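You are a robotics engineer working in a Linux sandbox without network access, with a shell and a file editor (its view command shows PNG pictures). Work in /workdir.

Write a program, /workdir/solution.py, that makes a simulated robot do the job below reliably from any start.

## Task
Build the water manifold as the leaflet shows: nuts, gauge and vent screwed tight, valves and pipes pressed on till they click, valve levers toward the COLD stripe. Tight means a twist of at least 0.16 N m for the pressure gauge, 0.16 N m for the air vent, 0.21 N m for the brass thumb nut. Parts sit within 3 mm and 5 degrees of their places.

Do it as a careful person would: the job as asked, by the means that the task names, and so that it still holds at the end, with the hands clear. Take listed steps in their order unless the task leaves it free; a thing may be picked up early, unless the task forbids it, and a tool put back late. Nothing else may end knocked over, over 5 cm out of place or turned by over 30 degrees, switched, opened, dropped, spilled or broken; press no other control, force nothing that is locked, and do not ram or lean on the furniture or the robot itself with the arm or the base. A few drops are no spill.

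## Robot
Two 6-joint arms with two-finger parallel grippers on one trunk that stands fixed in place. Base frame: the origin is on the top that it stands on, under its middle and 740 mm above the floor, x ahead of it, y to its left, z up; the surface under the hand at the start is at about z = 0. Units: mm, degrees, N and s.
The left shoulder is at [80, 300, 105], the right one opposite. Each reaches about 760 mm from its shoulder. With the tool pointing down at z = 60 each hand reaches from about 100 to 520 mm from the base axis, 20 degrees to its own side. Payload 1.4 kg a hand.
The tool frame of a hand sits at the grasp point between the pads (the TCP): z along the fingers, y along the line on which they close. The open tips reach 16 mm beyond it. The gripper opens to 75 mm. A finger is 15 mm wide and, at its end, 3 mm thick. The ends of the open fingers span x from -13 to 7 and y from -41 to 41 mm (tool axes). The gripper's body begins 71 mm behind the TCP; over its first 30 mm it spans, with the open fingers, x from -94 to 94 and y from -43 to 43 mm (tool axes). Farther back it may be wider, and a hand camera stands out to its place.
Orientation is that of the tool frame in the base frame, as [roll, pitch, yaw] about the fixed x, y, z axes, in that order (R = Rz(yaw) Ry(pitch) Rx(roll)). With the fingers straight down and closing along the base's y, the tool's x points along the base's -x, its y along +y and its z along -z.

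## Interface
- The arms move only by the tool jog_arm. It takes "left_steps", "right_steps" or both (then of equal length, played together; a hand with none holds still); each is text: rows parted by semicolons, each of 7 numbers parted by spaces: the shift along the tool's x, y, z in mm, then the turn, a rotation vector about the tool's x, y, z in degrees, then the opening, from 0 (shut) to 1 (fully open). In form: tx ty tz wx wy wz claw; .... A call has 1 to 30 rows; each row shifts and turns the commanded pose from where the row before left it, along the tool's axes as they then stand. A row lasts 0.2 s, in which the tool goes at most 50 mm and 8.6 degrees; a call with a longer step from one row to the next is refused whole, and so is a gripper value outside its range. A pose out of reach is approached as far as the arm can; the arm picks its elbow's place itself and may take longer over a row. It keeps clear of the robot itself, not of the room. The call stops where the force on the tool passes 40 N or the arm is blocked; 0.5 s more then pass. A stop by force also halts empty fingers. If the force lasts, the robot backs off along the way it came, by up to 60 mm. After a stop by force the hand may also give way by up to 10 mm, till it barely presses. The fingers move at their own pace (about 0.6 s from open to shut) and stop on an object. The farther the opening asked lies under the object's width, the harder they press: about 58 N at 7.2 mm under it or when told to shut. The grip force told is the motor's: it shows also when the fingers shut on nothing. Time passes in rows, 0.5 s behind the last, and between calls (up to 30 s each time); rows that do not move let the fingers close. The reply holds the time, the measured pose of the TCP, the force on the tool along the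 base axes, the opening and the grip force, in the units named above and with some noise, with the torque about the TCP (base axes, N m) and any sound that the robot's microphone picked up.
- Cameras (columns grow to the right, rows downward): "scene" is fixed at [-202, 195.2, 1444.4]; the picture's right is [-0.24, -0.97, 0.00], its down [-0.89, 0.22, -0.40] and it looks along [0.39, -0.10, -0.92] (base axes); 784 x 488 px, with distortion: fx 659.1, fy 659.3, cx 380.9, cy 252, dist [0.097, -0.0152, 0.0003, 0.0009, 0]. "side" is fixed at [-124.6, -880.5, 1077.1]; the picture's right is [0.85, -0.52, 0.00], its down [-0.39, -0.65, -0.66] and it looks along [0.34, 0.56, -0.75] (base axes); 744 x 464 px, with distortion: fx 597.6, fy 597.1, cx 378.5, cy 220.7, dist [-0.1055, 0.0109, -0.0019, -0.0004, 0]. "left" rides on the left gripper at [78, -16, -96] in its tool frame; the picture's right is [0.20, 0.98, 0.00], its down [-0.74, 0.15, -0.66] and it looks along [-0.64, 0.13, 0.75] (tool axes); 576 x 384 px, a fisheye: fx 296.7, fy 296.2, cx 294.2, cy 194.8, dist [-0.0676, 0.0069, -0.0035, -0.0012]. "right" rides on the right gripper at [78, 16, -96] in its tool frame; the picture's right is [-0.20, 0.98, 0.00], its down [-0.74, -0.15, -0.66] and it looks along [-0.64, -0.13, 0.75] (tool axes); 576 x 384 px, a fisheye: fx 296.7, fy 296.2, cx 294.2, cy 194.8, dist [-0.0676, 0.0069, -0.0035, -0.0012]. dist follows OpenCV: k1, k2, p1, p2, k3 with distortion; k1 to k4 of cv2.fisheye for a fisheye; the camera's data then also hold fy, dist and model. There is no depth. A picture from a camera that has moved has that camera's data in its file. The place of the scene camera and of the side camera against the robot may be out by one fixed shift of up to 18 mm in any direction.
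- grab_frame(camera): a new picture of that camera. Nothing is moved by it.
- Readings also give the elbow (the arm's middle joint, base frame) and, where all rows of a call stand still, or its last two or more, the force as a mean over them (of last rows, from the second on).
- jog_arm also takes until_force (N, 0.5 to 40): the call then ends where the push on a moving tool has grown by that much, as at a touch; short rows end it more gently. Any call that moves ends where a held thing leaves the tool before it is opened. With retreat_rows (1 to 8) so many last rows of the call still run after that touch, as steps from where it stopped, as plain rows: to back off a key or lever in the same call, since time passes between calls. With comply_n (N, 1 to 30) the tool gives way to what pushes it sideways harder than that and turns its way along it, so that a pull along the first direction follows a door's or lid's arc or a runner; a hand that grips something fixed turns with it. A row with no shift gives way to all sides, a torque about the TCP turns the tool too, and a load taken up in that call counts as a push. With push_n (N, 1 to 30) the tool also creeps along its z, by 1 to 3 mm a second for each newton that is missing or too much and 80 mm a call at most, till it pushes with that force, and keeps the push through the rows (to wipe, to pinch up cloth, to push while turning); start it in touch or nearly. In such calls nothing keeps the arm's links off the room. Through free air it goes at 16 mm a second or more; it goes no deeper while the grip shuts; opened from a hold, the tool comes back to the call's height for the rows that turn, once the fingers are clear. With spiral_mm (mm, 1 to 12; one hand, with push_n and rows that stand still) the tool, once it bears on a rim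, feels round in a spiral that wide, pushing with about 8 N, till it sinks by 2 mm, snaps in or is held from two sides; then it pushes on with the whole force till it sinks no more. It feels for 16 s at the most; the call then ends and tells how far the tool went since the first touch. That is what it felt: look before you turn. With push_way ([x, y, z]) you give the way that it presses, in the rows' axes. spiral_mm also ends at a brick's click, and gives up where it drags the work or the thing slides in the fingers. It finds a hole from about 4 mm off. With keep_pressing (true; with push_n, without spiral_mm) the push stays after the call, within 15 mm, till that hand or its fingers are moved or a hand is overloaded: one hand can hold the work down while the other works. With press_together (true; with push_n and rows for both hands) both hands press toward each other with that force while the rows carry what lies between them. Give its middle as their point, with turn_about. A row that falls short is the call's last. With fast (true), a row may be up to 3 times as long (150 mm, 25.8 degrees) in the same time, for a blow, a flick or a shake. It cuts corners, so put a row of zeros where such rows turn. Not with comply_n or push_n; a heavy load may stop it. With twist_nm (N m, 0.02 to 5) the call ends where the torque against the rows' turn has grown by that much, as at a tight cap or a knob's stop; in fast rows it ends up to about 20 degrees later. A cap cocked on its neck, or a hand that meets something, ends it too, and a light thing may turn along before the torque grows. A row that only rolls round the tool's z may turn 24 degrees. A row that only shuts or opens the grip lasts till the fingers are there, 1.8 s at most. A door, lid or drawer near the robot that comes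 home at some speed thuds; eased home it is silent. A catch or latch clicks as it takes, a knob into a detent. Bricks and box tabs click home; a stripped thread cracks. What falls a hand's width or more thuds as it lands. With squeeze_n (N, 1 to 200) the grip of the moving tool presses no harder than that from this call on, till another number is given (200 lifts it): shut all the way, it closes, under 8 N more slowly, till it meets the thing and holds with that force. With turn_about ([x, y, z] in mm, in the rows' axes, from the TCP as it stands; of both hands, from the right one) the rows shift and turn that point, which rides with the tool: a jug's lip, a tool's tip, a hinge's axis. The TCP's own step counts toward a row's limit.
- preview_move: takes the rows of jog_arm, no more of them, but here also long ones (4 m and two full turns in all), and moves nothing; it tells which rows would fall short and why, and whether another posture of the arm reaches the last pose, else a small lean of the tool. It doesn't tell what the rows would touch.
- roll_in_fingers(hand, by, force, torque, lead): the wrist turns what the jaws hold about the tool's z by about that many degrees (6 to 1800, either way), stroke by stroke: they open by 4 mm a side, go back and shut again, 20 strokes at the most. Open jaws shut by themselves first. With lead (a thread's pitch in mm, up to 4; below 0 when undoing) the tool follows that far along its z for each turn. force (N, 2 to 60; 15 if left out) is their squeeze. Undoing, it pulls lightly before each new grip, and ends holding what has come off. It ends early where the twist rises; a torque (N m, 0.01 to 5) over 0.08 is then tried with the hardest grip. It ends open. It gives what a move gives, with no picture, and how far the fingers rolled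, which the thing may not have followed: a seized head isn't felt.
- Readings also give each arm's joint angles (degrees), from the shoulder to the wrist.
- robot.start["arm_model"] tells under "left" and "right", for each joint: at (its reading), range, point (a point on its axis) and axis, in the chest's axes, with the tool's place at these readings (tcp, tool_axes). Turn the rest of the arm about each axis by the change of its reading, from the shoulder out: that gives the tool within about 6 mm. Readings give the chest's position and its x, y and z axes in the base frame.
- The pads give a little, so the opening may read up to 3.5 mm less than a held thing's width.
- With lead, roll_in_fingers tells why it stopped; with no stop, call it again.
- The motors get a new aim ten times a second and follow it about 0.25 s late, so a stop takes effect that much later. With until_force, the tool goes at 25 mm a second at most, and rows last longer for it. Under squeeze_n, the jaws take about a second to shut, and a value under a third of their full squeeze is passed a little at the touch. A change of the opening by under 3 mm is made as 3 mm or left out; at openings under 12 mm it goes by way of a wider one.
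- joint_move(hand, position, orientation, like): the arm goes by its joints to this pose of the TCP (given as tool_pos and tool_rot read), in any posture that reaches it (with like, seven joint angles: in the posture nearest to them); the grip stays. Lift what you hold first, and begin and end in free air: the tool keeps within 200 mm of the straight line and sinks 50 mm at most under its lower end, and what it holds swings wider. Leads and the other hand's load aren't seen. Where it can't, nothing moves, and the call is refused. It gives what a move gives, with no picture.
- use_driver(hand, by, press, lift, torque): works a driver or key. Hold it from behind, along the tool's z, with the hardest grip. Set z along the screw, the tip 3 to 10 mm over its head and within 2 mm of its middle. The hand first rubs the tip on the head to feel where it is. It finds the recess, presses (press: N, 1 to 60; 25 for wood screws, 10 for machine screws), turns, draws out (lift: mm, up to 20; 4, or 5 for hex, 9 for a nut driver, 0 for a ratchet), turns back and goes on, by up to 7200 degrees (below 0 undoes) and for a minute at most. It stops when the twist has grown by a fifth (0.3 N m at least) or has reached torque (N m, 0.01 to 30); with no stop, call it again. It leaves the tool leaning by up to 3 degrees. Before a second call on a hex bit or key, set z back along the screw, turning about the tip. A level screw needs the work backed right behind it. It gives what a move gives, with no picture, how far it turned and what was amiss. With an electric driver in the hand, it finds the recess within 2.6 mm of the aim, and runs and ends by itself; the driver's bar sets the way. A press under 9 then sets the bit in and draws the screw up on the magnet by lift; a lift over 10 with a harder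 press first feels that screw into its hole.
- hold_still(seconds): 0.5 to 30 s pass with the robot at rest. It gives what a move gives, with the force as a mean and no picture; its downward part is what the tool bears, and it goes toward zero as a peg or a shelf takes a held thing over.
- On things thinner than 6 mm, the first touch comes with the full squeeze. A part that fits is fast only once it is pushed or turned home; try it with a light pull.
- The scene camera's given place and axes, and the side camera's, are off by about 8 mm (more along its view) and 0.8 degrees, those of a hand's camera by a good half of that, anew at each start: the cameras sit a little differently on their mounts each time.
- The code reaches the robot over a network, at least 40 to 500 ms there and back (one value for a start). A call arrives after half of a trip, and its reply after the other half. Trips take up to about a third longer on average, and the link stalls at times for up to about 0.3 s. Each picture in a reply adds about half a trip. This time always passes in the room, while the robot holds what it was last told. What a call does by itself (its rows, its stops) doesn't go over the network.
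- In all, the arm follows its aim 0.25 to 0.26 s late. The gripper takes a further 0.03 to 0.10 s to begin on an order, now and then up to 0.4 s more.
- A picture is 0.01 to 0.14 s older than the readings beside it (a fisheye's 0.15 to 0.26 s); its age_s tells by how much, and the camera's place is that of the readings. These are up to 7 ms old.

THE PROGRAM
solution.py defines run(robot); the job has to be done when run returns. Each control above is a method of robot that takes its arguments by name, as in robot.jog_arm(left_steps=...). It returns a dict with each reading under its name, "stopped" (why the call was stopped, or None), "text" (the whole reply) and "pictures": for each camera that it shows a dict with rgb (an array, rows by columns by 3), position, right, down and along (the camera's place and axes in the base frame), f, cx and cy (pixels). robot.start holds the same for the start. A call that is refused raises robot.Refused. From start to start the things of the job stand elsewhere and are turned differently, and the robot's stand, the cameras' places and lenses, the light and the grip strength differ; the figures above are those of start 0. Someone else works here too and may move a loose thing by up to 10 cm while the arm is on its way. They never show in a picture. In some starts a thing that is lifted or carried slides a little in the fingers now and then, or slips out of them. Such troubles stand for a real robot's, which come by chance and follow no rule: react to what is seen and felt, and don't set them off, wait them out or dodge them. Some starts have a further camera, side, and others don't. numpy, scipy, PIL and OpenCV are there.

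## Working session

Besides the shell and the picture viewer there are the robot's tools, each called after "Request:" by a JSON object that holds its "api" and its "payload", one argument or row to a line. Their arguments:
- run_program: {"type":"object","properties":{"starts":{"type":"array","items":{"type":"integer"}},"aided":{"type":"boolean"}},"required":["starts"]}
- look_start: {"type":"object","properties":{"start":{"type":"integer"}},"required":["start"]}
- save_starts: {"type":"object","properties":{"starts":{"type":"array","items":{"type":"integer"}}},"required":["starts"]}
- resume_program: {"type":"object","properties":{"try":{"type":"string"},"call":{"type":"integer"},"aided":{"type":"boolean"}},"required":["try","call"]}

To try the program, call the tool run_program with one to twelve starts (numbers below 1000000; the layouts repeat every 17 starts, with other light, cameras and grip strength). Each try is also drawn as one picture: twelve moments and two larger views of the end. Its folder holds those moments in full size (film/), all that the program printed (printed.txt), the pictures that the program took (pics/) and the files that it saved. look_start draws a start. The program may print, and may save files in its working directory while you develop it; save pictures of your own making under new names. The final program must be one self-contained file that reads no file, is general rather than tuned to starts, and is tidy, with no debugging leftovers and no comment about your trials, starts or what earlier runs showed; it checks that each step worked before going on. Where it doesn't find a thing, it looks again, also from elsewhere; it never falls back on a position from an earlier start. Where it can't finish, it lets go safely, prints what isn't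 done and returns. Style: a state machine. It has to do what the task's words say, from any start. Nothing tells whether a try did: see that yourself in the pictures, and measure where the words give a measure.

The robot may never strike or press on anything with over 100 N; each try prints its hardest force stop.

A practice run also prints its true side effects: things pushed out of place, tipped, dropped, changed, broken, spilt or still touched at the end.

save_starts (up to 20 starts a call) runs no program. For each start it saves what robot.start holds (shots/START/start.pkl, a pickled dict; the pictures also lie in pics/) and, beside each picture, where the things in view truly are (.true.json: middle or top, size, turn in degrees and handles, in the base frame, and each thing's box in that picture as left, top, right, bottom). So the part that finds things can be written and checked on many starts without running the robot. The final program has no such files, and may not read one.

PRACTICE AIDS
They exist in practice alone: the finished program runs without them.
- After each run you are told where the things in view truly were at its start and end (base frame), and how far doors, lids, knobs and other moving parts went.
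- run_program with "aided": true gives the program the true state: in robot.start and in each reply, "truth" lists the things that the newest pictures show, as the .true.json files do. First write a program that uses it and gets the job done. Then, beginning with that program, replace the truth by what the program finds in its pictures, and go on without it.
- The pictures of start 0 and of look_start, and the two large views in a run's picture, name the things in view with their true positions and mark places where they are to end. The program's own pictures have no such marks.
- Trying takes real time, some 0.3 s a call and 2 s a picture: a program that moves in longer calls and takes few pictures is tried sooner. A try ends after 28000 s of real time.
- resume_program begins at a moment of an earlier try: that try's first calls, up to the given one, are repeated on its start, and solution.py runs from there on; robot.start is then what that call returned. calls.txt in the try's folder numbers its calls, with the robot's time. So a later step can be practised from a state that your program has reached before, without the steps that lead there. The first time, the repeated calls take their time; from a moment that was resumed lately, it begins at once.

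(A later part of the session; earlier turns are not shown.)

```bash
cd /workdir && cat src/04_parts.py src/05_terrain.py
```

```text
# ------------------------------------------------------------------------------------- parts

ALONG_X, ALONG_Y = turn("y", 90), turn("x", -90)
SADDLE_X, BAR_Y, SADDLE_FLOOR, STUD_TOP = 128.0, 37.5, 16.0, 67.0
STUB_XS, NIPPLE_X = (-84.0, -28.0, 28.0), 84.0
FINGER_SECTIONS = ((16, 5.0, 5.8, -4.0, 0.0, 2.8), (12.5, 8.5, 5.6, -9.6, 0.2, 3.8),
                   (-8.4, 10.3, 5.4, -27.7, 0.8, 7.5), (-21.2, 6.0, 5.6, -39.7, 1.8, 12.3),
                   (-48, 6.1, 5.5, -63.9, 3.5, 23.8), (-62, 8.0, 7.5, -70.0, 3.5, 45.0))


def finger_corners(opening, s):
    """The four corners of each section of one finger, in the tool's frame."""
    return np.array([[(front, s * (opening / 2 + inner), z), (edge, s * (opening / 2 + outer), z),
                      (back, s * (opening / 2 + inner + 2), z), (back, s * (opening / 2 + inner), z)]
                     for z, front, edge, back, inner, outer in FINGER_SECTIONS])


@functools.cache
def gripper_solids(opening):
    solids = [box((-94, 2), (-48, 48), (-100, -60), BLACK, traced=False)]
    for s in (-1, 1):
        solids += [Solid(np.vstack(pair), BLACK, traced=k < 4)
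                   for k, pair in enumerate(itertools.pairwise(finger_corners(opening, s)))]
    return solids


ARM_SOLIDS = [[box(*spans, BLACK, traced=False)] for spans in (
    ((-45, 65), (-45, 45), (-100, 45)), ((-45, 45), (-48, 48), (-45, 305)), ((-100, 40), (-45, 45), (-40, 285)),
    ((-45, 45), (-50, 50), (-40, 110)), ((-100, 5), (-50, 50), (-190, -50)), ((0, 100), (-40, 40), (-125, -85)))]
STAND = [drum(125, (0, 40), BLACK, shift(-5), 12, traced=False),
         *(box((5, 105), (s * 195, s * 405), (0, 8), BLACK, traced=False) for s in (-1, 1)),
         *(drum(110, (0, 150), BLACK, shift(60, s * 300), 12, traced=False) for s in (-1, 1))]


def arm_bodies(side, q):
    """Rough boxes round the links of an arm, to know what it hides in a picture."""
    frames = link_frames(side, q)
    return list(zip([*ARM_SOLIDS, gripper_solids(75)], frames[:4] + 3 * frames[6:]))


def grips(point, spins, tilts, width, depth=6.0, cost=0.0, frame=np.eye(4)):
    """Grips round a point of a part, from above its z axis or tilted about the closing line.

    The point lies between the pads by the given depth beyond the TCP; with no depth, the lowest
    corner of the fingertips is level with it.
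    """
    spin, tilt = grid(spins, tilts).T
    poses = shift(*point) @ frame @ turn("z", spin) @ turn("y", 180 - tilt) @ shift(1.0, 0.0, -(depth or 12))
    if depth is None:
        poses[:, 2, 3] += point[2] - apply(poses, finger_corners(width, 1).reshape(-1, 3))[..., 2].min(1)
    return [(T, width, cost) for T in poses]


class Kind:
    """A sort of part: its shape, the ways it can lie and be gripped, and the turns that don't matter.

    A rest is its pose when it lies at the table's origin, and a lean one in which it is propped up.
    Marks are the places of its colours by which it is first noticed. A stop is a pose in which it
    may be let go on the table, with the rest that it then comes to.
    """

    def __init__(self, name, solids, rests, marks, holds=(), spins=1, flip=None, yaw_step=15, leans=(),
                 stops=None, weight=0.9):
        self.name, self.solids, self.marks, self.weight = name, solids, marks, weight
        self.rests, self.plain_rests = [*rests, *leans], len(rests)
        self.stops = stops or [(rest, rest) for rest in rests[:2]]
        self.round, self.yaw_step = spins > 2, yaw_step
        corners = np.vstack([solid.points for solid in solids])
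        self.middle = (corners.min(0) + corners.max(0)) / 2
        self.top, self.radius = corners[:, 2].max(), norm(corners - self.middle).max()
        self.symmetries = turn("z", np.arange(spins) * 360 / spins)
        if flip is not None:
            over = turned_about(self.middle * UP, 180 * np.array(flip))
            self.symmetries = np.concatenate([self.symmetries, self.symmetries @ over])
        self.grips, self.widths, self.grip_costs = (np.array([hold[k] for hold in holds]) for k in range(3))
        self.skin = Skin(solids, np.clip(self.radius / 11, 2.2, 5.0))
        self.hull = thinned(np.vstack([corners, self.skin.points]), 9.0)

    def resting(self, T):
        """The plain rest on the table that is nearest to a pose, and whether it is close to it."""
        if self.round and abs(T[2, 2]) < 0.97:
            T = T @ turn("z", heading(T[2, :2]) + 180)
        poses, rests = T @ self.symmetries, np.array(self.rests[:self.plain_rests])
        leans = angle_between(poses[:, None, 2, :3], rests[:, 2, :3]) + 1e-6 * np.arange(len(poses))[:, None]
        i, j = np.unravel_index(leans.argmin(), leans.shape)
        middle = apply(poses[i], self.middle)
        level = turned_about(middle, swing(poses[i, :3, :3] @ rests[j, 2, :3], UP)) @ poses[i]
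        drop = middle[2] - apply(rests[j], self.middle)[2]
        if leans[i, j] < 7 and abs(drop) < 3.5:
            return shift(z=-drop) @ level, True
        return poses[i], False


def lying(height, middle, roll=0.0):
    """The rest of a part whose z axis lies level, along the table's x."""
    return shift(z=height) @ turn("x", roll) @ ALONG_X @ shift(z=-middle)


def on_table(solids, T):
    """The pose raised or lowered until the solids just touch the table."""
    return shift(z=-min(apply(T, solid.points)[:, 2].min() for solid in solids)) @ T


def plate_kind():
    """The plate's x runs toward the inlets and its y toward the HOT stripe."""
    solids = [box((-169.5, 169.5), (-77.8, 77.8), (5, 6), GREY),
              box((-95, 95), (59.1, 75), (6, 6.3), RED),
              box((-95, 95), (-75, -59.1), (6, 6.3), BLUE)]
    for x in (-SADDLE_X, SADDLE_X):
        def prism(section):
            return Solid([(x + dx, y, z) for dx in (-10.9, 10.9) for y, z in section], BLACK)

        block = (23.6, SADDLE_FLOOR), (23.6, 36), (19.6, 40)
        post = (51.4, SADDLE_FLOOR), (51.4, 36), (55.5, 40), (61.8, 40), (61.8, SADDLE_FLOOR)
        solids += [box((x - 10.9, x + 10.9), (-61.8, 61.8), (6, SADDLE_FLOOR), BLACK),
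                   prism([(s * y, z) for s in (-1, 1) for y, z in block]),
                   drum(8, (40, STUD_TOP), GREY, shift(x))]
        for s in (-1, 1):
            solids.append(prism([(s * y, z) for y, z in post]))
            solids += [box((x + k * 12, x + k * 15.8), (s * 56.3, s * 61.8), (30, 49.7), BLACK)
                       for k in (-1, 1)]
    return Kind("plate", solids, [np.eye(4)], [(RED, (x, 67, 6)) for x in (-50, -25, 0, 25, 50)], yaw_step=4)


def bar_kind(colour):
    axis = shift(z=15.2) @ ALONG_X
    solids = [box((-145.3, 145.3), (-12.4, 12.4), (2.6, 27.3), WOOD, traced=False),
              box((-145.3, 145.3), (-12.4, 12.4), (27.3, 27.8), GREY),
              drum(24.3, (-153.9, -145.3), BRASS, axis, 6), drum(24.3, (145.3, 151.2), BRASS, axis, 6),
              drum(18.2, (151.2, 172.3), COPPER, axis), drum(11.6, (34.6, 43), BRASS, shift(NIPPLE_X))]
    solids += [box((s * 104.1, s * 115.8), (-14.9, 14.9), (0, 30.3), colour) for s in (-1, 1)]
    solids += [drum(22.6, (27.8, 34.6), BRASS, shift(x), 6, 30) for x in (*STUB_XS, NIPPLE_X)]
    for x in STUB_XS:
        solids += [drum(15.7, (34.6, 52.6), COPPER, shift(x)), drum((15.7, 13), (52.6, 54), COPPER, shift(x)),
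                   drum(8.4, (54, 54.2), BLACK, shift(x))]
    holds = [hold for x, cost in ((4, 0), (-22, 3), (30, 3), (-50, 10), (56, 10))
             for hold in grips((x, 0, 14), (0, 180), range(-30, 31, 10), 25, cost=cost)]
    holds += [hold for s in (-1, 1) for hold in grips((0, 3 * s, 15.2), (0, 180), (-20, 0, 20), 25, 12, 6,
                                                     turn("x", -90 * s))]
    rests = [on_table(solids, turn("x", roll)) for roll in (0, -90, 90)]
    stops = [(on_table(solids, turn("x", roll)), rests[0]) for roll in (0, -32, 32)]
    return Kind(f"{NAMES[colour]} bar", solids, rests, [(colour, (x, 0, 25)) for x in (-110, 110)],
                holds, yaw_step=3, stops=stops, weight=5.3)


def clamp_kind():
    solids = [box((-10.95, 10.95), (-60.8, 60.8), (0, 11.7), BLACK)]
    places = ((0, 0), (-14, 4), (14, 4), (-30, 16), (30, 16))
    holds = [hold for y, cost in places for hold in grips((0, y, 2.5), (90,), range(-40, 41, 10), 22, None, cost)]
    holds += [hold for y, cost in places
              for hold in grips((-1, y, 5.85), (90, 270), (-30, -15, 0, 15, 30), 12, 16, cost, turn("y", -90))]
    rests = [np.eye(4), shift(z=11) @ ALONG_X @ shift(z=-6)]
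    leans = [on_table(solids, turn("x", lean)) for lean in (-30, -14, 14, 30)]
    stops = [(rests[0], rests[0]), (on_table(solids, turn("y", 47)), shift(-4))]
    return Kind("clamp", solids, rests, [(BLACK, (0, 0, 6))], holds, 2, (0, 1, 0), 6, leans, stops)


def nut_kind():
    solids = [drum(27.2, (0.1, 13.9), BRASS), drum(7.5, (-0.1, 14.1), BLACK, traced=False)]
    holds = grips((0, 0, 3.5), (0,), (-40, -30, -20, -10, -5, 0, 5, 10, 20, 30, 40), 28, None)
    holds += grips((0, 0, 7), (0,), (-60, -55, 55, 60), 28, 10, 4)
    return Kind("nut", solids, [np.eye(4), lying(14, 7)], [(BRASS, (0, 0, 7))], holds, 24, (0, 1, 0),
                stops=[(np.eye(4), np.eye(4))])


def gauge_kind():
    solids = [drum(21.5, (0, 14.6), BRASS), drum(39.2, (14.6, 34.6), BLACK), drum(36.3, (34.6, 34.8), GREY)]
    holds = grips((0, 0, 26), (0,), range(-60, 61, 5), 40, 8)
    holds += grips((0, 0, 24), (0,), [s * tilt for s in (-1, 1) for tilt in (75, 90, 120, 130, 140, 150)], 40, 8, 2)
    rests = [np.eye(4), lying(20, 24), shift(z=35) @ turn("y", 180)]
    return Kind("gauge", solids, rests, [(GREY, (0, 0, 35)), (BRASS, (0, 0, 7)), (BLACK, (0, 0, 24))], holds, 24,
                leans=[on_table(solids, turn("y", 58))])


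def vent_kind():
    solids = [drum(20.8, (0, 15.2), BRASS), drum(29.4, (15.2, 43.6), BRASS),
              drum((29.4, 26.8), (43.6, 44.8), BRASS), drum(10.2, (44.8, 54.4), RED)]
    holds = grips((0, 0, 36), (0,), range(-60, 61, 5), 30, 7)
    holds += grips((0, 0, 30), (0,), [s * tilt for s in (-1, 1) for tilt in (75, 90, 105, 120, 135)], 30)
    leans = [shift(z=19) @ turn("y", lean) @ shift(z=-28) for lean in (70, 105)]
    return Kind("vent", solids, [np.eye(4), lying(15, 28)], [(BRASS, (0, 0, 26))], holds, 24, leans=leans)


def valve_kind(colour):
    """A valve is the same at both ends; its lever lies toward its -y, where the camera is to see it."""
    solids = [drum(24.4, (0.7, 55.3), BRASS), drum(25.2, (2.4, 7.2), colour), drum(25.2, (48.8, 53.6), colour),
              drum(15, (0.6, 55.4), BLACK, traced=False), drum(9.7, (-19, -12), BRASS, shift(z=28) @ ALONG_Y, 12),
              Solid([(s * x, y, 28 + k * z) for s in (-1, 1) for k in (-1, 1) for y in (-24.2, -18.9)
                     for x, z in ((6, 13), (3.3, 15.7))], colour)]
    holds = [hold for spin, cost in ((90, 0), (70, 1), (110, 1))
             for hold in grips((0, 0, 44), (spin,), range(-30, 31, 10), 25, 4, cost)]
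    holds += grips((0, -6.2, 36), (0, 180), range(-30, 31, 10), 37.5, cost=2)
    tilts = [s * tilt for s in (-1, 1) for tilt in (*range(30, 61, 5), 75, 90)]
    for roll in (-15, 15):
        holds += grips((0, 0, 36), (0, 180), tilts, 38.5, cost=2, frame=turn("z", roll) @ shift(y=-6.6))
        holds += grips((0, 0, 28), (90, 270), range(-45, 46, 15), 56, 12, 4, turn("z", roll) @ turn("y", -6 * roll))
    rests = [np.eye(4), lying(12.5, 28, 15)]
    return Kind(f"{NAMES[colour]} valve", solids, rests, [(BRASS, (0, 0, 28))], holds, 1, (0, 1, 0))


@functools.cache
def rack_kind(holes):
    """The rack with pipes in these holes."""
    pipes = [drum(15.7, (38, 87), colour, shift(x, y)) for colour, x, y in holes]
    return Kind("rack", RACK_WOOD + pipes, [np.eye(4)], [(colour, (x, y, 65)) for colour, x, y in holes[:3]],
                yaw_step=5)


def pipe_kind(colour):
    holds = [hold for z in (48, 62) for hold in grips((0, 0, z), (0,), range(-60, 61, 10), 16, 4)]
    holds += grips((0, 0, 48), (0,), (-90, -75, -60, -50, 50, 60, 75, 90), 16, 9, 2)
    return Kind(f"{NAMES[colour]} pipe", [drum(15.7, (0.1, 79.9), colour)], [np.eye(4), lying(8, 40)],
                [(colour, (0, 0, 40))], holds, 24, (0, 1, 0), 10, weight=0.1)


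NAMES = {RED: "red", BLUE: "blue"}
RACK_HOLES = tuple((colour, x, y) for colour, y in ((RED, 24), (BLUE, -24)) for x in (-55, 0, 55))
RACK_WOOD = [box((-82, 155), (-48, 76), (0, 8), WOOD, traced=False),
             box((-81, 81), (-45, 45), (8, 38), WOOD, traced=False),
             *(drum(12, (8, 22), WOOD, shift(125, y), 8, traced=False) for y in (-16, 44))]
PLATE, CLAMP, NUT, GAUGE, VENT = plate_kind(), clamp_kind(), nut_kind(), gauge_kind(), vent_kind()
BARS, VALVES, PIPES = ({colour: make(colour) for colour in NAMES} for make in (bar_kind, valve_kind, pipe_kind))
SMALL_KINDS = [CLAMP, NUT, GAUGE, VENT, *VALVES.values()]


# ------------------------------------------------------------------- obstacles and free paths

CELL = 2.5
CORNER = np.array([-250.0, -1100.0])
MAP_SHAPE = (440, 840)
TALL = 2000.0
TIGHT, NEAR, WIDE, ROOMY = range(4)
MARGINS = (2.5, 7.5, 15.0, 45.0)
HEADROOM = (1.5, 1.5, 10.0, 35.0)
PARKED = np.array([0.0, -35.0, 95.0, -15.0, 90.0, 0.0])
BODY_POINTS = np.vstack([
    grid((-96, -74), (-42, -21, 0, 21, 42), (-51,)), grid((-50, -27, -4), (-42, -21, 0, 21, 42), (-62,)),
    grid((-96, -4), (-42, 0, 42), (-80, -102)), ring(32, -125, 8, (-44, 0)), ring(32, -160, 8, (-44, 0)),
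    grid((15, 35, 55), (-12, 12), (-94,)), grid((72, 95), (-30, -10, 10, 30), (-88, -122))])


def cells(xy):
    """Row and column of places in the maps."""
    index = ((xy - CORNER) / CELL + 0.5).astype(np.int32)
    return (np.clip(index[..., 0], 0, MAP_SHAPE[0] - 1), np.clip(index[..., 1], 0, MAP_SHAPE[1] - 1))


def map_places():
    return np.moveaxis(np.indices(MAP_SHAPE), 0, -1) * CELL + CORNER


def grown(heights, by):
    square, cross = np.ones((3, 3), np.uint8), cv2.getStructuringElement(cv2.MORPH_CROSS, (3, 3))
    for k in range(round(by / CELL)):
        heights = cv2.dilate(heights, square if k % 2 else cross)
    return heights


def height_map(bodies):
    pieces = [apply(T, piece) for solids, T in bodies for solid in solids for piece in solid.pieces]
    heights = np.zeros(MAP_SHAPE, np.float32)
    for P in sorted(pieces, key=lambda P: P[:, 2].max()):
        corners = ((P[:, 1::-1] - CORNER[::-1]) / CELL).round().astype(np.int32)
        cv2.fillConvexPoly(heights, cv2.convexHull(corners), max(float(P[:, 2].max()), 0.0))
    return heights


@functools.cache
def finger_points(opening):
    """Points all over both fingers, close enough together that no part fits between them."""
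    points = []
    for s in (-1, 1):
        corners = finger_corners(opening, s)
        for a, b, count in zip(corners, corners[1:], (1, 2, 1, 2, 2)):
            for section in np.linspace(a, b, count, endpoint=False):
                front, edge, back, _ = section
                steps = int(norm(edge - back) / 13) + 2
                points += [front, *np.linspace(edge, back, steps)]
        points += list(np.linspace(*corners[-1, 1:3], 5))
    return np.array(points)


class Terrain:
    """How high everything stands that one arm has to keep clear of.

    Long ways are to stay above the floor, for what has not been seen or has been moved since.
    """

    def __init__(self, heights, arm, floor):
        self.arm, self.maps = arm, []
        heights = heights.copy()
        self.add_column(heights, shoulder(-arm.side), 65)
        self.add_column(heights, (-15, 0), 55)
        self.links = grown(heights, MARGINS[ROOMY])
        self.add_column(heights, shoulder(arm.side), 55, 380.0)
        for before, now in itertools.pairwise((0,) + MARGINS[:ROOMY]):
            heights = grown(heights, now - before)
            self.maps.append(heights)
        self.maps[WIDE:] = np.maximum(heights, floor), np.maximum(self.links, floor)

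    @staticmethod
    def add_column(heights, place, radius, top=TALL):
        row, column = cells(np.asarray(place, float)[:2])
        cv2.circle(heights, (int(column), int(row)), round(radius / CELL), top, -1)

    def clear(self, points, level):
        floor = self.maps[level][cells(points[..., :2])] + HEADROOM[level]
        return (points[..., 2] >= floor).all(-1)

    def admits(self, q, opening, level, load=None):
        """Which of many postures leave room for the arm, its fingers and the points it carries."""
        ok = margin(q) > 1.0
        frames = self.arm.frames(q[ok])
        elbow, wrist, roll, tool = frames[2], frames[3], frames[5], frames[6] @ self.arm.tip
        links = np.concatenate([apply(elbow, [(0, 0, 0), (-60, 0, 80), (-60, 0, 160)]),
                                apply(wrist, [(0, 0, 0)]), apply(roll, [(0, 0, 0)])], -2)
        free = self.clear(links, ROOMY) & self.clear(apply(tool, BODY_POINTS), max(level, NEAR))
        points = finger_points(opening) if load is None else np.vstack([finger_points(opening), load])
        free[free] = self.clear(apply(tool[free], points), level)
        ok[ok] = free
        return ok


def raised(q, by, drawn_in=0.0):
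    """The posture with the shoulder leaned back, which lifts the hand."""
    lifted = q + np.array([0, -by - drawn_in, drawn_in, 0, 0, 0])
    return np.clip(lifted, LIMITS[:, 0] + 3, LIMITS[:, 1] - 3) if by or drawn_in else q


JOINT_SWEEP = np.array([8.0, 8.0, 7.0, 4.5, 3.5, 3.0])


def travel_cost(a, b):
    return norm((a - b) * JOINT_SWEEP)


def close_set(waypoints):
    return np.vstack([np.linspace(a, b, int(travel_cost(a, b) / 6) + 3)
                      for a, b in itertools.pairwise(waypoints)])


def ways_up(side, q):
    """Postures above a given one: straight up where the arm can, else leaning out or drawn back."""
    tool = forward(side, q)
    across = np.cross(UP, unit((tool[:3, 3] - shoulder(side)) * [1, 1, 0]))
    found = [q]
    for height in (25, 50, 85, 130, 190):
        options = inverse(side, np.array([shift(z=height) @ turned_about(tool[:3, 3], -lean * across) @ tool
                                          for lean in (0, 5, 10, 18, 30)]))
        found += list(options[margin(options) > 2][:1])
    return found + [raised(q, *lift) for lift in ((8, 0), (18, 0), (32, 0), (48, 0), (12, 20), (25, 35))]


def find_path(terrain, start, goal, opening, load=None, may_escape=True):
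    """Joint waypoints from start to goal, or None. Margins narrow only close to both ends."""
    for zones in (((70, 1e9, WIDE), (35, 70, NEAR), (12, 35, TIGHT)),
                  ((170, 1e9, WIDE), (80, 170, NEAR), (25, 80, TIGHT))):
        path = search_path(terrain, start, goal, opening, load, zones)
        if path is not None:
            return path
    above = ways_up(terrain.arm.side, start)[2]
    if may_escape and not terrain.admits(start[None], opening, WIDE, load)[0]:
        path = find_path(terrain, above, goal, opening, load, False)
    return path and [start, *path]


def search_path(terrain, start, goal, opening, load, zones):
    known = {}

    def free(a, b):
        key = (a.tobytes(), b.tobytes())
        if key not in known:
            q = np.linspace(a, b, int(travel_cost(a, b) / 12) + 2)
            away = np.minimum(travel_cost(q, start), travel_cost(q, goal))
            known[key] = all(terrain.admits(q[(away > low) & (away <= high)], opening, level, load).all()
                             for low, high, level in zones)
        return known[key]

    def cost(path):
        return sum(travel_cost(a, b) for a, b in itertools.pairwise(path))

    exits = [q for q in ways_up(terrain.arm.side, start) if free(start, q)]
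    entries = [q for q in ways_up(terrain.arm.side, goal) if free(q, goal)]
    for path in sorted(([start, a, b, goal] for a in exits for b in entries), key=cost):
        if free(path[1], path[2]):
            return path
    chance = np.random.default_rng(len(known))
    stops = np.clip(raised((start + goal) / 2, 25) + chance.normal(0, 1, (400, 6)) * [30, 25, 30, 30, 30, 60],
                    LIMITS[:, 0] + 3, LIMITS[:, 1] - 3)
    stops = stops[terrain.admits(stops, opening, WIDE, load)]
    for stop in sorted(stops, key=lambda q: cost([start, q, goal]))[:60]:
        before = next((a for a in exits if free(a, stop)), None)
        after = None if before is None else next((b for b in entries if free(stop, b)), None)
        if after is not None:
            return [start, before, stop, after, goal]
    return None
```

```bash
cd /workdir && cat src/06_hand.py src/07_recognition.py
```

```text
# ------------------------------------------------------------------------------------- hands

FULL_OPENING, FULL_SQUEEZE = 75, 200
FRICTION_LEAD = np.array([0.25, 0.49, 0.52, 0.38, 0.36, 0.39])
DOWNWARD = np.array([1.0, 1.0, 1.0, -1.0, 1.0, 1.0])
STIFFNESS = np.radians([80.0, 80.0, 80.0, 10.0, 10.0, 10.0])
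RUN_UP = np.array([6.0, 4.0, 2.7, 1.3, 0.5, 0.0])


class Setback(Exception):
    """A step did not come off; the state machine looks again and starts that part anew."""


class Astray(Setback):
    """The plate is not where it was."""


class Hand:
    """One arm with its gripper and camera."""

    def __init__(self, robot, name):
        self.robot, self.name, self.side = robot, name, SIDE[name]
        self.arm, self.opening, self.slack = Arm(self.side), FULL_OPENING, 0.0
        self.reply, self.rested, self.clicks, self.calibrated = robot.start, True, 0, False
        self.aim = self.read_pose()
        self.q = inverse(self.side, self.aim)
        self.carry(0.0, np.zeros(3))
        picture = robot.start["pictures"][name]
        self.mount, self.tone = inv(self.aim) @ given_pose(picture), wood_tone([picture["rgb"]])
        self.lens = View(picture, self.mount, self.tone)
        self.blind = self.lens.mask([(gripper_solids(FULL_OPENING), np.eye(4))], 6).astype(np.uint8)

    def reading(self, what):
        return self.reply[f"{self.name}_{what}"]

    def read_pose(self):
        T = shift(*self.reading("tool_pos"))
        T[:3, :3] = Rotation.from_euler("xyz", self.reading("tool_rot"), degrees=True).as_matrix()
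        return T

    @property
    def tool(self):
        return self.arm.tool(self.q, self.slack)

    @property
    def width(self):
        return float(self.reading("grip_width"))

    def carry(self, weight, centre):
        """Allows from now on for a weight that hangs at a point of the tool."""
        self.weight, self.centre, self.droop, self.strain = weight, centre, np.zeros(6), np.zeros(6)

    def strain_for(self, q, force, point):
        """How far the soft joints' aims must lie beyond them to exert a force at a point of the tool."""
        return jacobian(self.side, q + self.arm.zeros, point)[:, :3] @ force / STIFFNESS

    def allowance(self, q):
        return self.droop + self.strain_for(q, UP * self.weight, self.centre)

    def note(self, reply):
        self.reply = reply
        q = inverse(self.side, self.read_pose())
        moved, self.q = q - self.q, q
        self.slack = float(np.clip(self.slack - moved[0] / Arm.PLAY[0], -1, 1))
        heard = reply["text"].partition("heard:")[2].partition("\n")[0]
        self.clicks += "snap" in heard or "click" in heard

    def rows(self, poses):
        """The text that takes the commanded pose through these read poses."""
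        lines = []
        for T in poses:
            step = np.r_[untwist(inv(self.aim) @ T), self.opening / FULL_OPENING]
            lines.append(" ".join(f"{value:.4f}" for value in step))
            self.aim = T
        return "; ".join(lines)

    def play(self, poses, rest=False, **options):
        """Runs through read poses, and tells why that stopped early, if it did."""
        poses, self.rested = [*poses, *[poses[-1]] * 2 * rest], False
        for first in range(0, len(poses), 30):
            before = self.aim
            try:
                steps = {f"{self.name}_steps": self.rows(poses[first:first + 30])}
                self.note(self.robot.jog_arm(**steps, **options))
            except self.robot.Refused as refusal:
                self.aim = before
                raise Setback(f"a move of the {self.name} arm was refused") from refusal
            if self.reply["stopped"]:
                self.aim, self.strain = self.read_pose(), np.zeros(6)
                return self.reply["stopped"]
        self.rested = rest
        return None

    def set_opening(self, opening):
        self.opening = opening
        self.play([self.aim], squeeze_n=FULL_SQUEEZE)

    def paced(self, q, speeds):
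        """Read poses along a close-set joint path, one a row, at speeds in mm a row."""
        T = forward(self.side, q)
        step = inv(T[:-1]) @ T[1:]
        turns = np.degrees(Rotation.from_matrix(step[:, :3, :3]).magnitude())
        along = np.r_[0, np.cumsum(np.maximum(norm(step[:, :3, 3]), 4.6 * turns) + 1e-6)]
        limits = np.broadcast_to(speeds, len(q)).astype(float)
        limits[[0, -1]] = 10.0
        speeds = np.sqrt((limits ** 2 + 36 * np.abs(along[:, None] - along)).min(1))
        rows = np.r_[0, np.cumsum(np.diff(along) / speeds[1:])]
        marks = np.linspace(0, rows[-1], int(rows[-1]) + 2)[1:]
        return list(forward(self.side, np.stack([np.interp(marks, rows, joint) for joint in q.T], 1)))

    def follow(self, waypoints, roomy):
        """Moves along a joint path, fast where the given test finds room and slowly elsewhere."""
        way = np.sign(waypoints[-1] - next(
            (q for q in waypoints[::-1] if travel_cost(q, waypoints[-1]) > 1), waypoints[-1]))
        q = close_set([inverse(self.side, self.aim), *waypoints[1:-1],
                       waypoints[-1] + way * FRICTION_LEAD + self.allowance(waypoints[-1])])
        self.strain = np.zeros(6)
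        stopped = self.play(self.paced(q, np.where(roomy(q), 80.0, 24.0)), rest=True, fast=True)
        if stopped or travel_cost(self.q, waypoints[-1]) > 45:
            raise Setback(f"the {self.name} arm did not get there: {stopped or 'it fell short'}")

    def joints_for(self, goal, slack):
        wanted = self.arm.exact(goal, slack)
        if margin(wanted) < 0:
            raise Setback(f"the {self.name} arm does not reach")
        return wanted

    def steer(self, aims, **options):
        """Runs through joint aims, one a row, with rows put in between where they lie too far apart."""
        aims = np.clip(aims, LIMITS[:, 0] + 0.3, LIMITS[:, 1] - 0.3)
        rows, before = [], inverse(self.side, self.aim)
        for q in aims:
            distance, angle = gap(forward(self.side, before), forward(self.side, q))
            count = int(max(distance / 42, angle / 8.2) / (2.5 if options.get("fast") else 1)) + 1
            rows += list(np.linspace(before, q, count + 1)[1:])
            before = q
        return self.play(list(forward(self.side, np.array(rows))), **options)

    def glide(self, goal, mm=8.0, **options):
        """Takes the tool straight to a world pose, so many mm a row, and tells why it stopped early."""
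        wanted = self.joints_for(goal, self.slack)
        change, held = wanted - self.q, inverse(self.side, self.aim) - self.strain
        lead, still = np.sign(change) * FRICTION_LEAD + self.allowance(wanted), self.q + self.allowance(wanted)
        moving, self.strain = np.abs(change) > 0.25, np.zeros(6)
        held = np.clip(held, still - FRICTION_LEAD, still + FRICTION_LEAD)
        start, end = (forward(self.side, np.where(moving, q + lead, held)) for q in (self.q, wanted))
        move = untwist(inv(start) @ end)
        count = int(max(norm(move[:3]) / mm, norm(move[3:]) / 4)) + 1
        poses = np.array([start @ twist(move * k / count) for k in range(1, count + 1)])
        return self.steer(inverse(self.side, poses), **options)

    def exert(self, forces, point, **options):
        """Bears on what the tool touches with these forces, one a row, without turning."""
        base = inverse(self.side, self.aim) - self.strain
        strains = np.array([self.strain_for(self.q, force, point) for force in forces])
        self.strain = strains[-1]
        return self.steer(base + strains, **options)

    def relax(self):
        """Lets the joints' aims come to where the joints are, so that nothing springs on opening."""
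        self.strain = np.zeros(6)
        self.steer(np.linspace(inverse(self.side, self.aim), self.q, 3)[1:])

    def sweep(self, tools, push=0.0, **options):
        """Lets the fingers come to their opening, then runs through world poses, pushing down."""
        q = np.array([self.joints_for(T, 0.0) for T in tools])
        aims = q + np.sign(np.gradient(q, axis=0)) * FRICTION_LEAD + self.droop
        aims += [self.strain_for(posture, -UP * push, np.zeros(3)) for posture in q]
        self.strain = np.zeros(6)
        return self.steer([inverse(self.side, self.aim), *aims[1:], q[-1] + self.droop], **options)

    def wring(self, centre, torque):
        """Bears clockwise on a held thing that turns about the vertical through a point.

        Tells by what angle it gave way, and how much of the torque the joints still exert.
        """
        before = self.tool
        ahead = np.subtract(*self.arm.solve(np.array([turned_about(centre, -UP) @ before, before])))
        slack = np.sign(ahead) * FRICTION_LEAD + self.droop
        aim = self.q + ahead * torque / (STIFFNESS @ ahead ** 2) + slack
        self.steer([aim])
        return wrap(heading(before[:3, 1]) - heading(self.tool[:3, 1])), STIFFNESS * ahead @ (aim - slack - self.q)

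    def settle(self, goal, within=1.2, tries=3):
        """Comes to a pose with a slow run-up of all joints, which friction upsets least."""
        wanted = self.joints_for(goal, -1.0)
        for _ in range(tries):
            path = wanted + self.allowance(wanted) + DOWNWARD * FRICTION_LEAD * (1 - RUN_UP[:, None])
            path = np.clip(path, LIMITS[:, 0] + 0.3, LIMITS[:, 1] - 0.3)
            lead_in = self.paced(close_set([inverse(self.side, self.aim), path[0]]), 30.0)
            if self.play(lead_in + list(forward(self.side, path))):
                raise Setback(f"the {self.name} hand met something")
            miss = self.tool[:3, 3] - goal[:3, 3]
            if norm(miss * [1, 1, 0.4]) < within:
                break
            self.droop = self.droop + np.array([0.3, 0.6, 0.6, 0.6, 0.4, 0.4]) * (wanted - self.q)
        return miss

    def picture(self):
        if not self.rested:
            self.play([self.aim])
        return self.robot.grab_frame(camera=self.name)["pictures"][self.name]

    def view_of(self, picture, q, slack):
        tool = self.arm.tool(q, slack)
        view = View(picture, tool @ self.mount, self.tone)
        view.cover = [(gripper_solids(round(self.width)), tool), *arm_bodies(self.side, q)[:2]]
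        return view

    def coverage(self, q, points):
        """For each of many postures, how well the camera makes out parts at these points."""
        cameras = self.arm.frames(q)[-1] @ self.mount
        uv = self.lens.pixel(apply(inv(cameras), points))
        shows = self.lens.inside(uv, 20) & (sample(self.blind, uv) == 0)
        return shows * sight_value(cameras[:, None, :3, 3], points)

    def find_mount(self, pictures):
        """Places the camera on the hand by the open fingers, which stand still in its pictures."""
        self.tone = wood_tone([p["rgb"] for p in pictures])
        steady = np.mean([p["rgb"] for p in pictures], 0).astype(np.uint8)
        view = View({**pictures[0], "rgb": steady}, self.mount, self.tone)
        light = np.log(steady[..., 1] + 4.0)
        dark = sigmoid((np.percentile(light[200:300, 120:460], 30) + 0.3 - light) / 0.08)
        view.set_colours(np.eye(7)[WOOD] * (1 - dark[..., None]) + np.eye(7)[BLACK] * dark[..., None])
        fingers = fit(view, gripper_solids(FULL_OPENING), np.eye(4), belief(np.eye(4), 4, 0.5),
                      reaches=(20, 12, 8, 5, 3, 2, 2))
        if fingers.score > 0.6:
            self.mount = inv(fingers.pose) @ self.mount
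        return fingers.score > 0.6


class Calibration:
    """A Kalman filter over the errors of both arms and the plate's place, fed with plate views."""

    def __init__(self, hands, plate):
        self.hands = hands
        self.state = np.r_[Arm.USUAL, Arm.USUAL, plate[:2, 3], heading(plate[:3, 0])]
        self.covariance = np.diag(np.r_[Arm.SPREAD, Arm.SPREAD, 50, 50, 10] ** 2)

    @staticmethod
    def plate_of(state):
        return shift(*state[24:26]) @ turn("z", state[26])

    @property
    def plate(self):
        return self.plate_of(self.state)

    def loosen(self, mm, degrees, plate=None):
        """Allows for the plate having been moved."""
        self.covariance[24:, 24:] += np.diag([mm, mm, degrees]) ** 2
        if plate is not None:
            self.state[24:] = np.r_[plate[:2, 3], heading(plate[:3, 0])]

    def update(self, hand, q, slack, view, found):
        first = 12 * self.hands.index(hand)
        used = np.r_[first:first + 12, 24:27]
        measured = inv(view.pose) @ found.pose

        def miss(state):
            camera = Arm(hand.side, state[first:first + 12]).tool(q, slack) @ hand.mount
            return untwist(inv(self.plate_of(state)) @ camera @ measured)

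        lever = np.eye(6)
        lever[:3, 3:] = np.radians(np.cross(inv(measured)[:3, 3], np.eye(3)).T)
        noise = (np.linalg.inv(found.information + np.eye(6) * 1e-4)
                 + lever @ np.diag([0.45] * 3 + [0.13] * 3) ** 2 @ lever.T)
        state, steps = self.state, np.eye(27)
        for _ in range(3):
            error, J = miss(state), np.zeros((6, 27))
            J[:, used] = np.stack([(miss(state + 0.01 * steps[k]) - error) * 100 for k in used], 1)
            spread = J @ self.covariance @ J.T + noise
            surprise = error + J @ (self.state - state)
            if surprise @ np.linalg.solve(spread, surprise) > 40:
                self.loosen(3, 1)
                spread = J @ self.covariance @ J.T + noise
            gain = self.covariance @ J.T @ np.linalg.inv(spread)
            state = self.state - gain @ surprise
        if surprise @ np.linalg.solve(spread, surprise) > 100:
            return False
        self.state, self.covariance = state, self.covariance - gain @ spread @ gain.T
        for k, each in enumerate(self.hands):
            each.arm = Arm(each.side, state[12 * k:12 * k + 12])
        return True


def sight_value(eye, points):
    """How well parts at these points of the table can be made out from a camera's place."""
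    distance = norm(points - eye)
    return np.clip((eye[..., 2] / distance - 0.45) / 0.3, 0, 1) * np.clip((620 - distance) / 220, 0, 1)


def viewpoints(arm, target, distance):
    """Postures whose camera sees a point between the fingertips, and how steeply each looks down."""
    yaw, tilt, way = grid(range(-180, 180, 15), (0, 12, 24, 36, 50, 65), range(-90, 91, 30)).T
    outward = heading(np.asarray(target) - shoulder(arm.side))
    T = turn("z", outward + way) @ turn("y", 180 - tilt) @ turn("z", yaw)
    sight = T[:, :3, :3] @ unit([-0.43, 0.1 * arm.side, 0.9])
    T[:, :3, 3] = target - sight * distance - T[:, :3, :3] @ [78, -16 * arm.side, -96]
    return arm.solve(T), angle_between(sight, -UP)


# ------------------------------------------------------------------------------- recognition

def square(size):
    return np.ones((size, size), np.uint8)


def shoulder_range(places):
    return np.minimum(*(norm(places[..., :2] - shoulder(side)[:2]) for side in SIDE.values()))


def in_workspace(places):
    return (places[..., 0] > 20) & (shoulder_range(places) < 740) & (shoulder_range(places) > 80)


class Evidence:
    """For each colour, how much each pixel of a view speaks for or against a part being there."""

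    def __init__(self, view):
        chances = view.chances.copy()
        chances[..., BRASS] = cv2.morphologyEx(view.chances[..., BRASS], cv2.MORPH_CLOSE, square(5))
        chances[..., RED:COPPER] = cv2.dilate(chances[..., RED:COPPER], square(3))
        chances = chances / np.float32(255)
        self.view, self.wood = view, chances[..., WOOD]
        self.votes = 1.4 * chances - 0.4 - 0.6 * self.wood[..., None] * (1 - chances)
        self.votes[..., GREY] += 0.5 * self.wood + 0.3 * chances[..., BLACK]
        shade = sigmoid((view.tone[2] - 0.7 - np.log(view.rgb[..., 1] + np.float32(4))) / 0.1)
        self.votes[..., BLACK] = np.maximum(self.votes[..., BLACK], 1.2 * shade * self.wood - 1)
        self.open = view.inside(np.moveaxis(np.indices(self.wood.shape)[::-1], 0, -1), 1)
        self.hide(~self.open | view.mask(view.cover, 4))
        self.uncovered, self.raw_votes = self.open.copy(), self.votes.copy()

    def hide(self, mask):
        self.open &= ~mask
        self.votes[mask] = 0

    def show(self, mask):
        """Counts pixels again whose known bodies are in fact covered by a part."""
        mask = mask & self.uncovered
        self.open |= mask
        self.votes[mask] = self.raw_votes[mask]

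    def explain(self, bodies):
        """Sets aside the colours of known bodies, but not those of what may lie on them."""
        mask = self.view.mask(bodies, 2)
        self.open &= ~mask
        self.votes[mask] = self.votes[mask].clip(0)
        for colour in range(GREY, COPPER + 1):
            own = [([solid for solid in solids if solid.colour == colour], T) for solids, T in bodies]
            self.votes[self.view.mask(own, 3), colour] = 0

    def seeds(self, colour, reach):
        """Pixel places spread over the patches of one colour that lie on the table within reach."""
        patch = (self.votes[..., colour] > 0.2).astype(np.uint8)
        if colour in (BLACK, GREY):
            patch = cv2.morphologyEx(cv2.morphologyEx(patch, cv2.MORPH_CLOSE, square(3)), cv2.MORPH_OPEN, square(3))
        _, labels, stats, centres = cv2.connectedComponentsWithStats(patch)
        sizes = norm(self.view.on_level(centres, 15.0) - self.view.eye) / self.view.focal[0]
        found = []
        for k in np.flatnonzero(stats[1:, 4] * sizes[1:] ** 2 > (80 if colour in NAMES else 150)) + 1:
            pixels = np.argwhere(labels == k)[:, ::-1].astype(np.float32)
            count = int(len(pixels) * sizes[k] ** 2 / 900)
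            found.append(centres[k])
            if 1 < count < 9:
                cv2.setRNGSeed(0)
                found += list(cv2.kmeans(pixels, count, None, (3, 8, 1.0), 1, cv2.KMEANS_PP_CENTERS)[2])
        found = np.array(found, float).reshape(-1, 2)
        places = self.view.on_level(found, 15.0)
        return found[(self.view.rays(found)[:, 2] < -0.3) & in_workspace(places)
                     & (norm(places - self.view.eye) < reach)]

    def weigh(self, kind, poses, offsets=np.zeros((1, 2)), most=220):
        """For each pose and each shift in the picture: the area that speaks for it, shows, and faces us."""
        step = slice(None, None, max(1, len(kind.skin.points) // most))
        skin, view = kind.skin, self.view
        points = apply(poses, skin.points[step])
        facing = (skin.normals[step] @ np.swapaxes(poses[:, :3, :3], 1, 2) * unit(view.eye - points)).sum(-1)
        weights = np.maximum(facing, 0) * skin.areas[step] * step.step
        if kind.radius < 50:
            ways = (apply(inv(poses), [view.eye])[:, 0] - kind.middle) @ Skin.WAYS.T
            weights *= np.array([skin.exposed(int(way))[step] for way in ways.argmax(1)])
        uv = (view.project(points)[:, None] + offsets[:, None] + 0.5).astype(np.int32)
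        rows, columns = np.clip(uv[..., 1], 0, len(self.open) - 1), np.clip(uv[..., 0], 0, self.open.shape[1] - 1)
        votes = (self.votes[rows, columns, skin.colours[step]] * weights[:, None]).sum(-1)
        return votes, (self.open[rows, columns] * weights[:, None]).sum(-1), weights.sum(-1)

    def guess(self, kind, seed, mark, rest):
        """The best pose of one rest that puts a mark near a seed, its votes, and their share of its area."""
        upright = abs(rest[2, 2]) > 0.99
        yaws = np.arange(0, 1 if kind.round and upright else 180 if kind is CLAMP else 360, kind.yaw_step)
        poses = turn("z", yaws) @ rest
        marks = apply(poses, [mark])[:, 0]
        place = self.view.on_level(seed, marks[0, 2])
        poses[:, :3, 3] += place - marks
        stride = 5.0 * self.view.focal[0] / norm(place - self.view.eye)
        for steps in ((-1, 0, 1), (-1.8, -1.2, -0.6, 0, 0.6, 1.2, 1.8)):
            offsets = grid(steps, steps) * stride
            votes, shown, whole = self.weigh(kind, poses, offsets)
            poses, (i, j) = poses[np.argsort(-votes.max(1))[:3]], np.unravel_index(votes.argmax(), votes.shape)
        moved = self.view.on_level(seed + offsets[j], place[2]) - place
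        return shift(*moved) @ poses[0], votes[i, j], votes[i, j] / max(shown[i, j], 0.6 * whole[i])

    def on_wood(self, kind, T):
        """Whether a thing is ringed by the table, which the pictures on the leaflet are not."""
        around = self.view.project(ring(kind.radius + 12, 0, 36, apply(T, kind.middle)))
        known = self.view.inside(around) & (sample(self.open.astype(np.uint8), around[None])[0] > 0)
        return known.sum() < 10 or sample(self.wood, around[None])[0, known].mean() > 0.3


class Sighting:
    """A part's fitted pose in a view, and how well the colours there bear it out."""

    def __init__(self, evidence, kind, found):
        self.kind, self.fit, self.pose = kind, found, found.pose
        self.centre = apply(found.pose, kind.middle)
        self.support, shown, whole = (float(x.flat[0]) for x in evidence.weigh(kind, found.pose[None], most=600))
        self.visible, self.share = shown / whole, self.support / max(shown, 0.5 * whole)
        nearness = min(1.0, (240 / norm(self.centre - evidence.view.eye)) ** 0.7)
        self.refuted = self.visible > 0.6 and self.share < 0.15 - 1.2 * (1 - nearness)
        self.quality = found.score * np.clip(self.share / 0.55, 0, 1) * min(1.0, 0.3 + self.visible) * nearness

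    @property
    def worth(self):
        return self.support * self.fit.score ** 2

    @property
    def clear(self):
        return self.share > 0.38 and self.fit.score > 0.45

    @property
    def sure(self):
        return self.share > 0.42 and self.fit.score > 0.6


def examine(evidence, kind, T, others=(), reaches=(10, 6, 3, 2)):
    """Fits a loose part's outline from a rough pose."""
    height, lean = (5.0, 8.0) if kind in (CLAMP, VENT, GAUGE) else (2.5, 3.0)
    prior = belief(T, (25, 25, height), (lean, lean, 15))
    return Sighting(evidence, kind, fit(evidence.view, kind.solids, T, prior, others, reaches))


def fit_plate(view, solids, T):
    """Fits the plate, with what is on it, from a pose that may be a few centimetres off."""
    poses, offsets = T @ turn("z", np.arange(-8, 9, 2.0)), grid(*[np.arange(-48, 49, 4.0)] * 2)
    votes = Evidence(view).weigh(PLATE, poses, offsets, 300)[0]
    i, j = np.unravel_index(votes.argmax(), votes.shape)
    T = shift(*(view.on_level(view.project(T[:3, 3]) + offsets[j], T[2, 3]) - T[:3, 3])) @ poses[i]
    return fit(view, solids, T, belief(T, 30, 6), reaches=(25, 14, 8, 5, 3, 2, 2))


def recognise(evidence, kinds, others=(), reach=2500.0, reaches=(8, 5, 3, 2)):
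    """All parts of these kinds that a view shows, the clearest first. They are hidden in the evidence."""
    tried, sightings = [], []
    for colour in sorted({colour for kind in kinds for colour, _ in kind.marks}):
        for seed in evidence.seeds(colour, reach):
            guesses = [(kind, *evidence.guess(kind, seed, mark, rest)) for kind in kinds
                       for c, mark in kind.marks if c == colour for rest in kind.rests]
            for kind, T, _, _ in sorted((g for g in guesses if g[3] > 0.25), key=lambda g: -g[2])[:3]:
                if not any(kind is other and max(gap(T, pose)) < 6 for other, pose in tried):
                    tried.append((kind, T))
                    sightings.append(examine(evidence, kind, T, others, reaches))
    found = []
    for sighting in sorted(sightings, key=lambda s: -s.worth):
        sighting = Sighting(evidence, sighting.kind, sighting.fit)
        if sighting.clear and evidence.on_wood(sighting.kind, sighting.pose):
            found.append(sighting)
            evidence.hide(evidence.view.mask([(sighting.kind.solids, sighting.pose)], 2))
    return found


def spot_plate(views):
    """The plate's rough pose from the view that shows it best, or None."""
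    found = [sighting for view in views for sighting in recognise(Evidence(view), [PLATE])]
    return levelled(max(found, key=lambda sighting: sighting.worth).pose) if found else None
```

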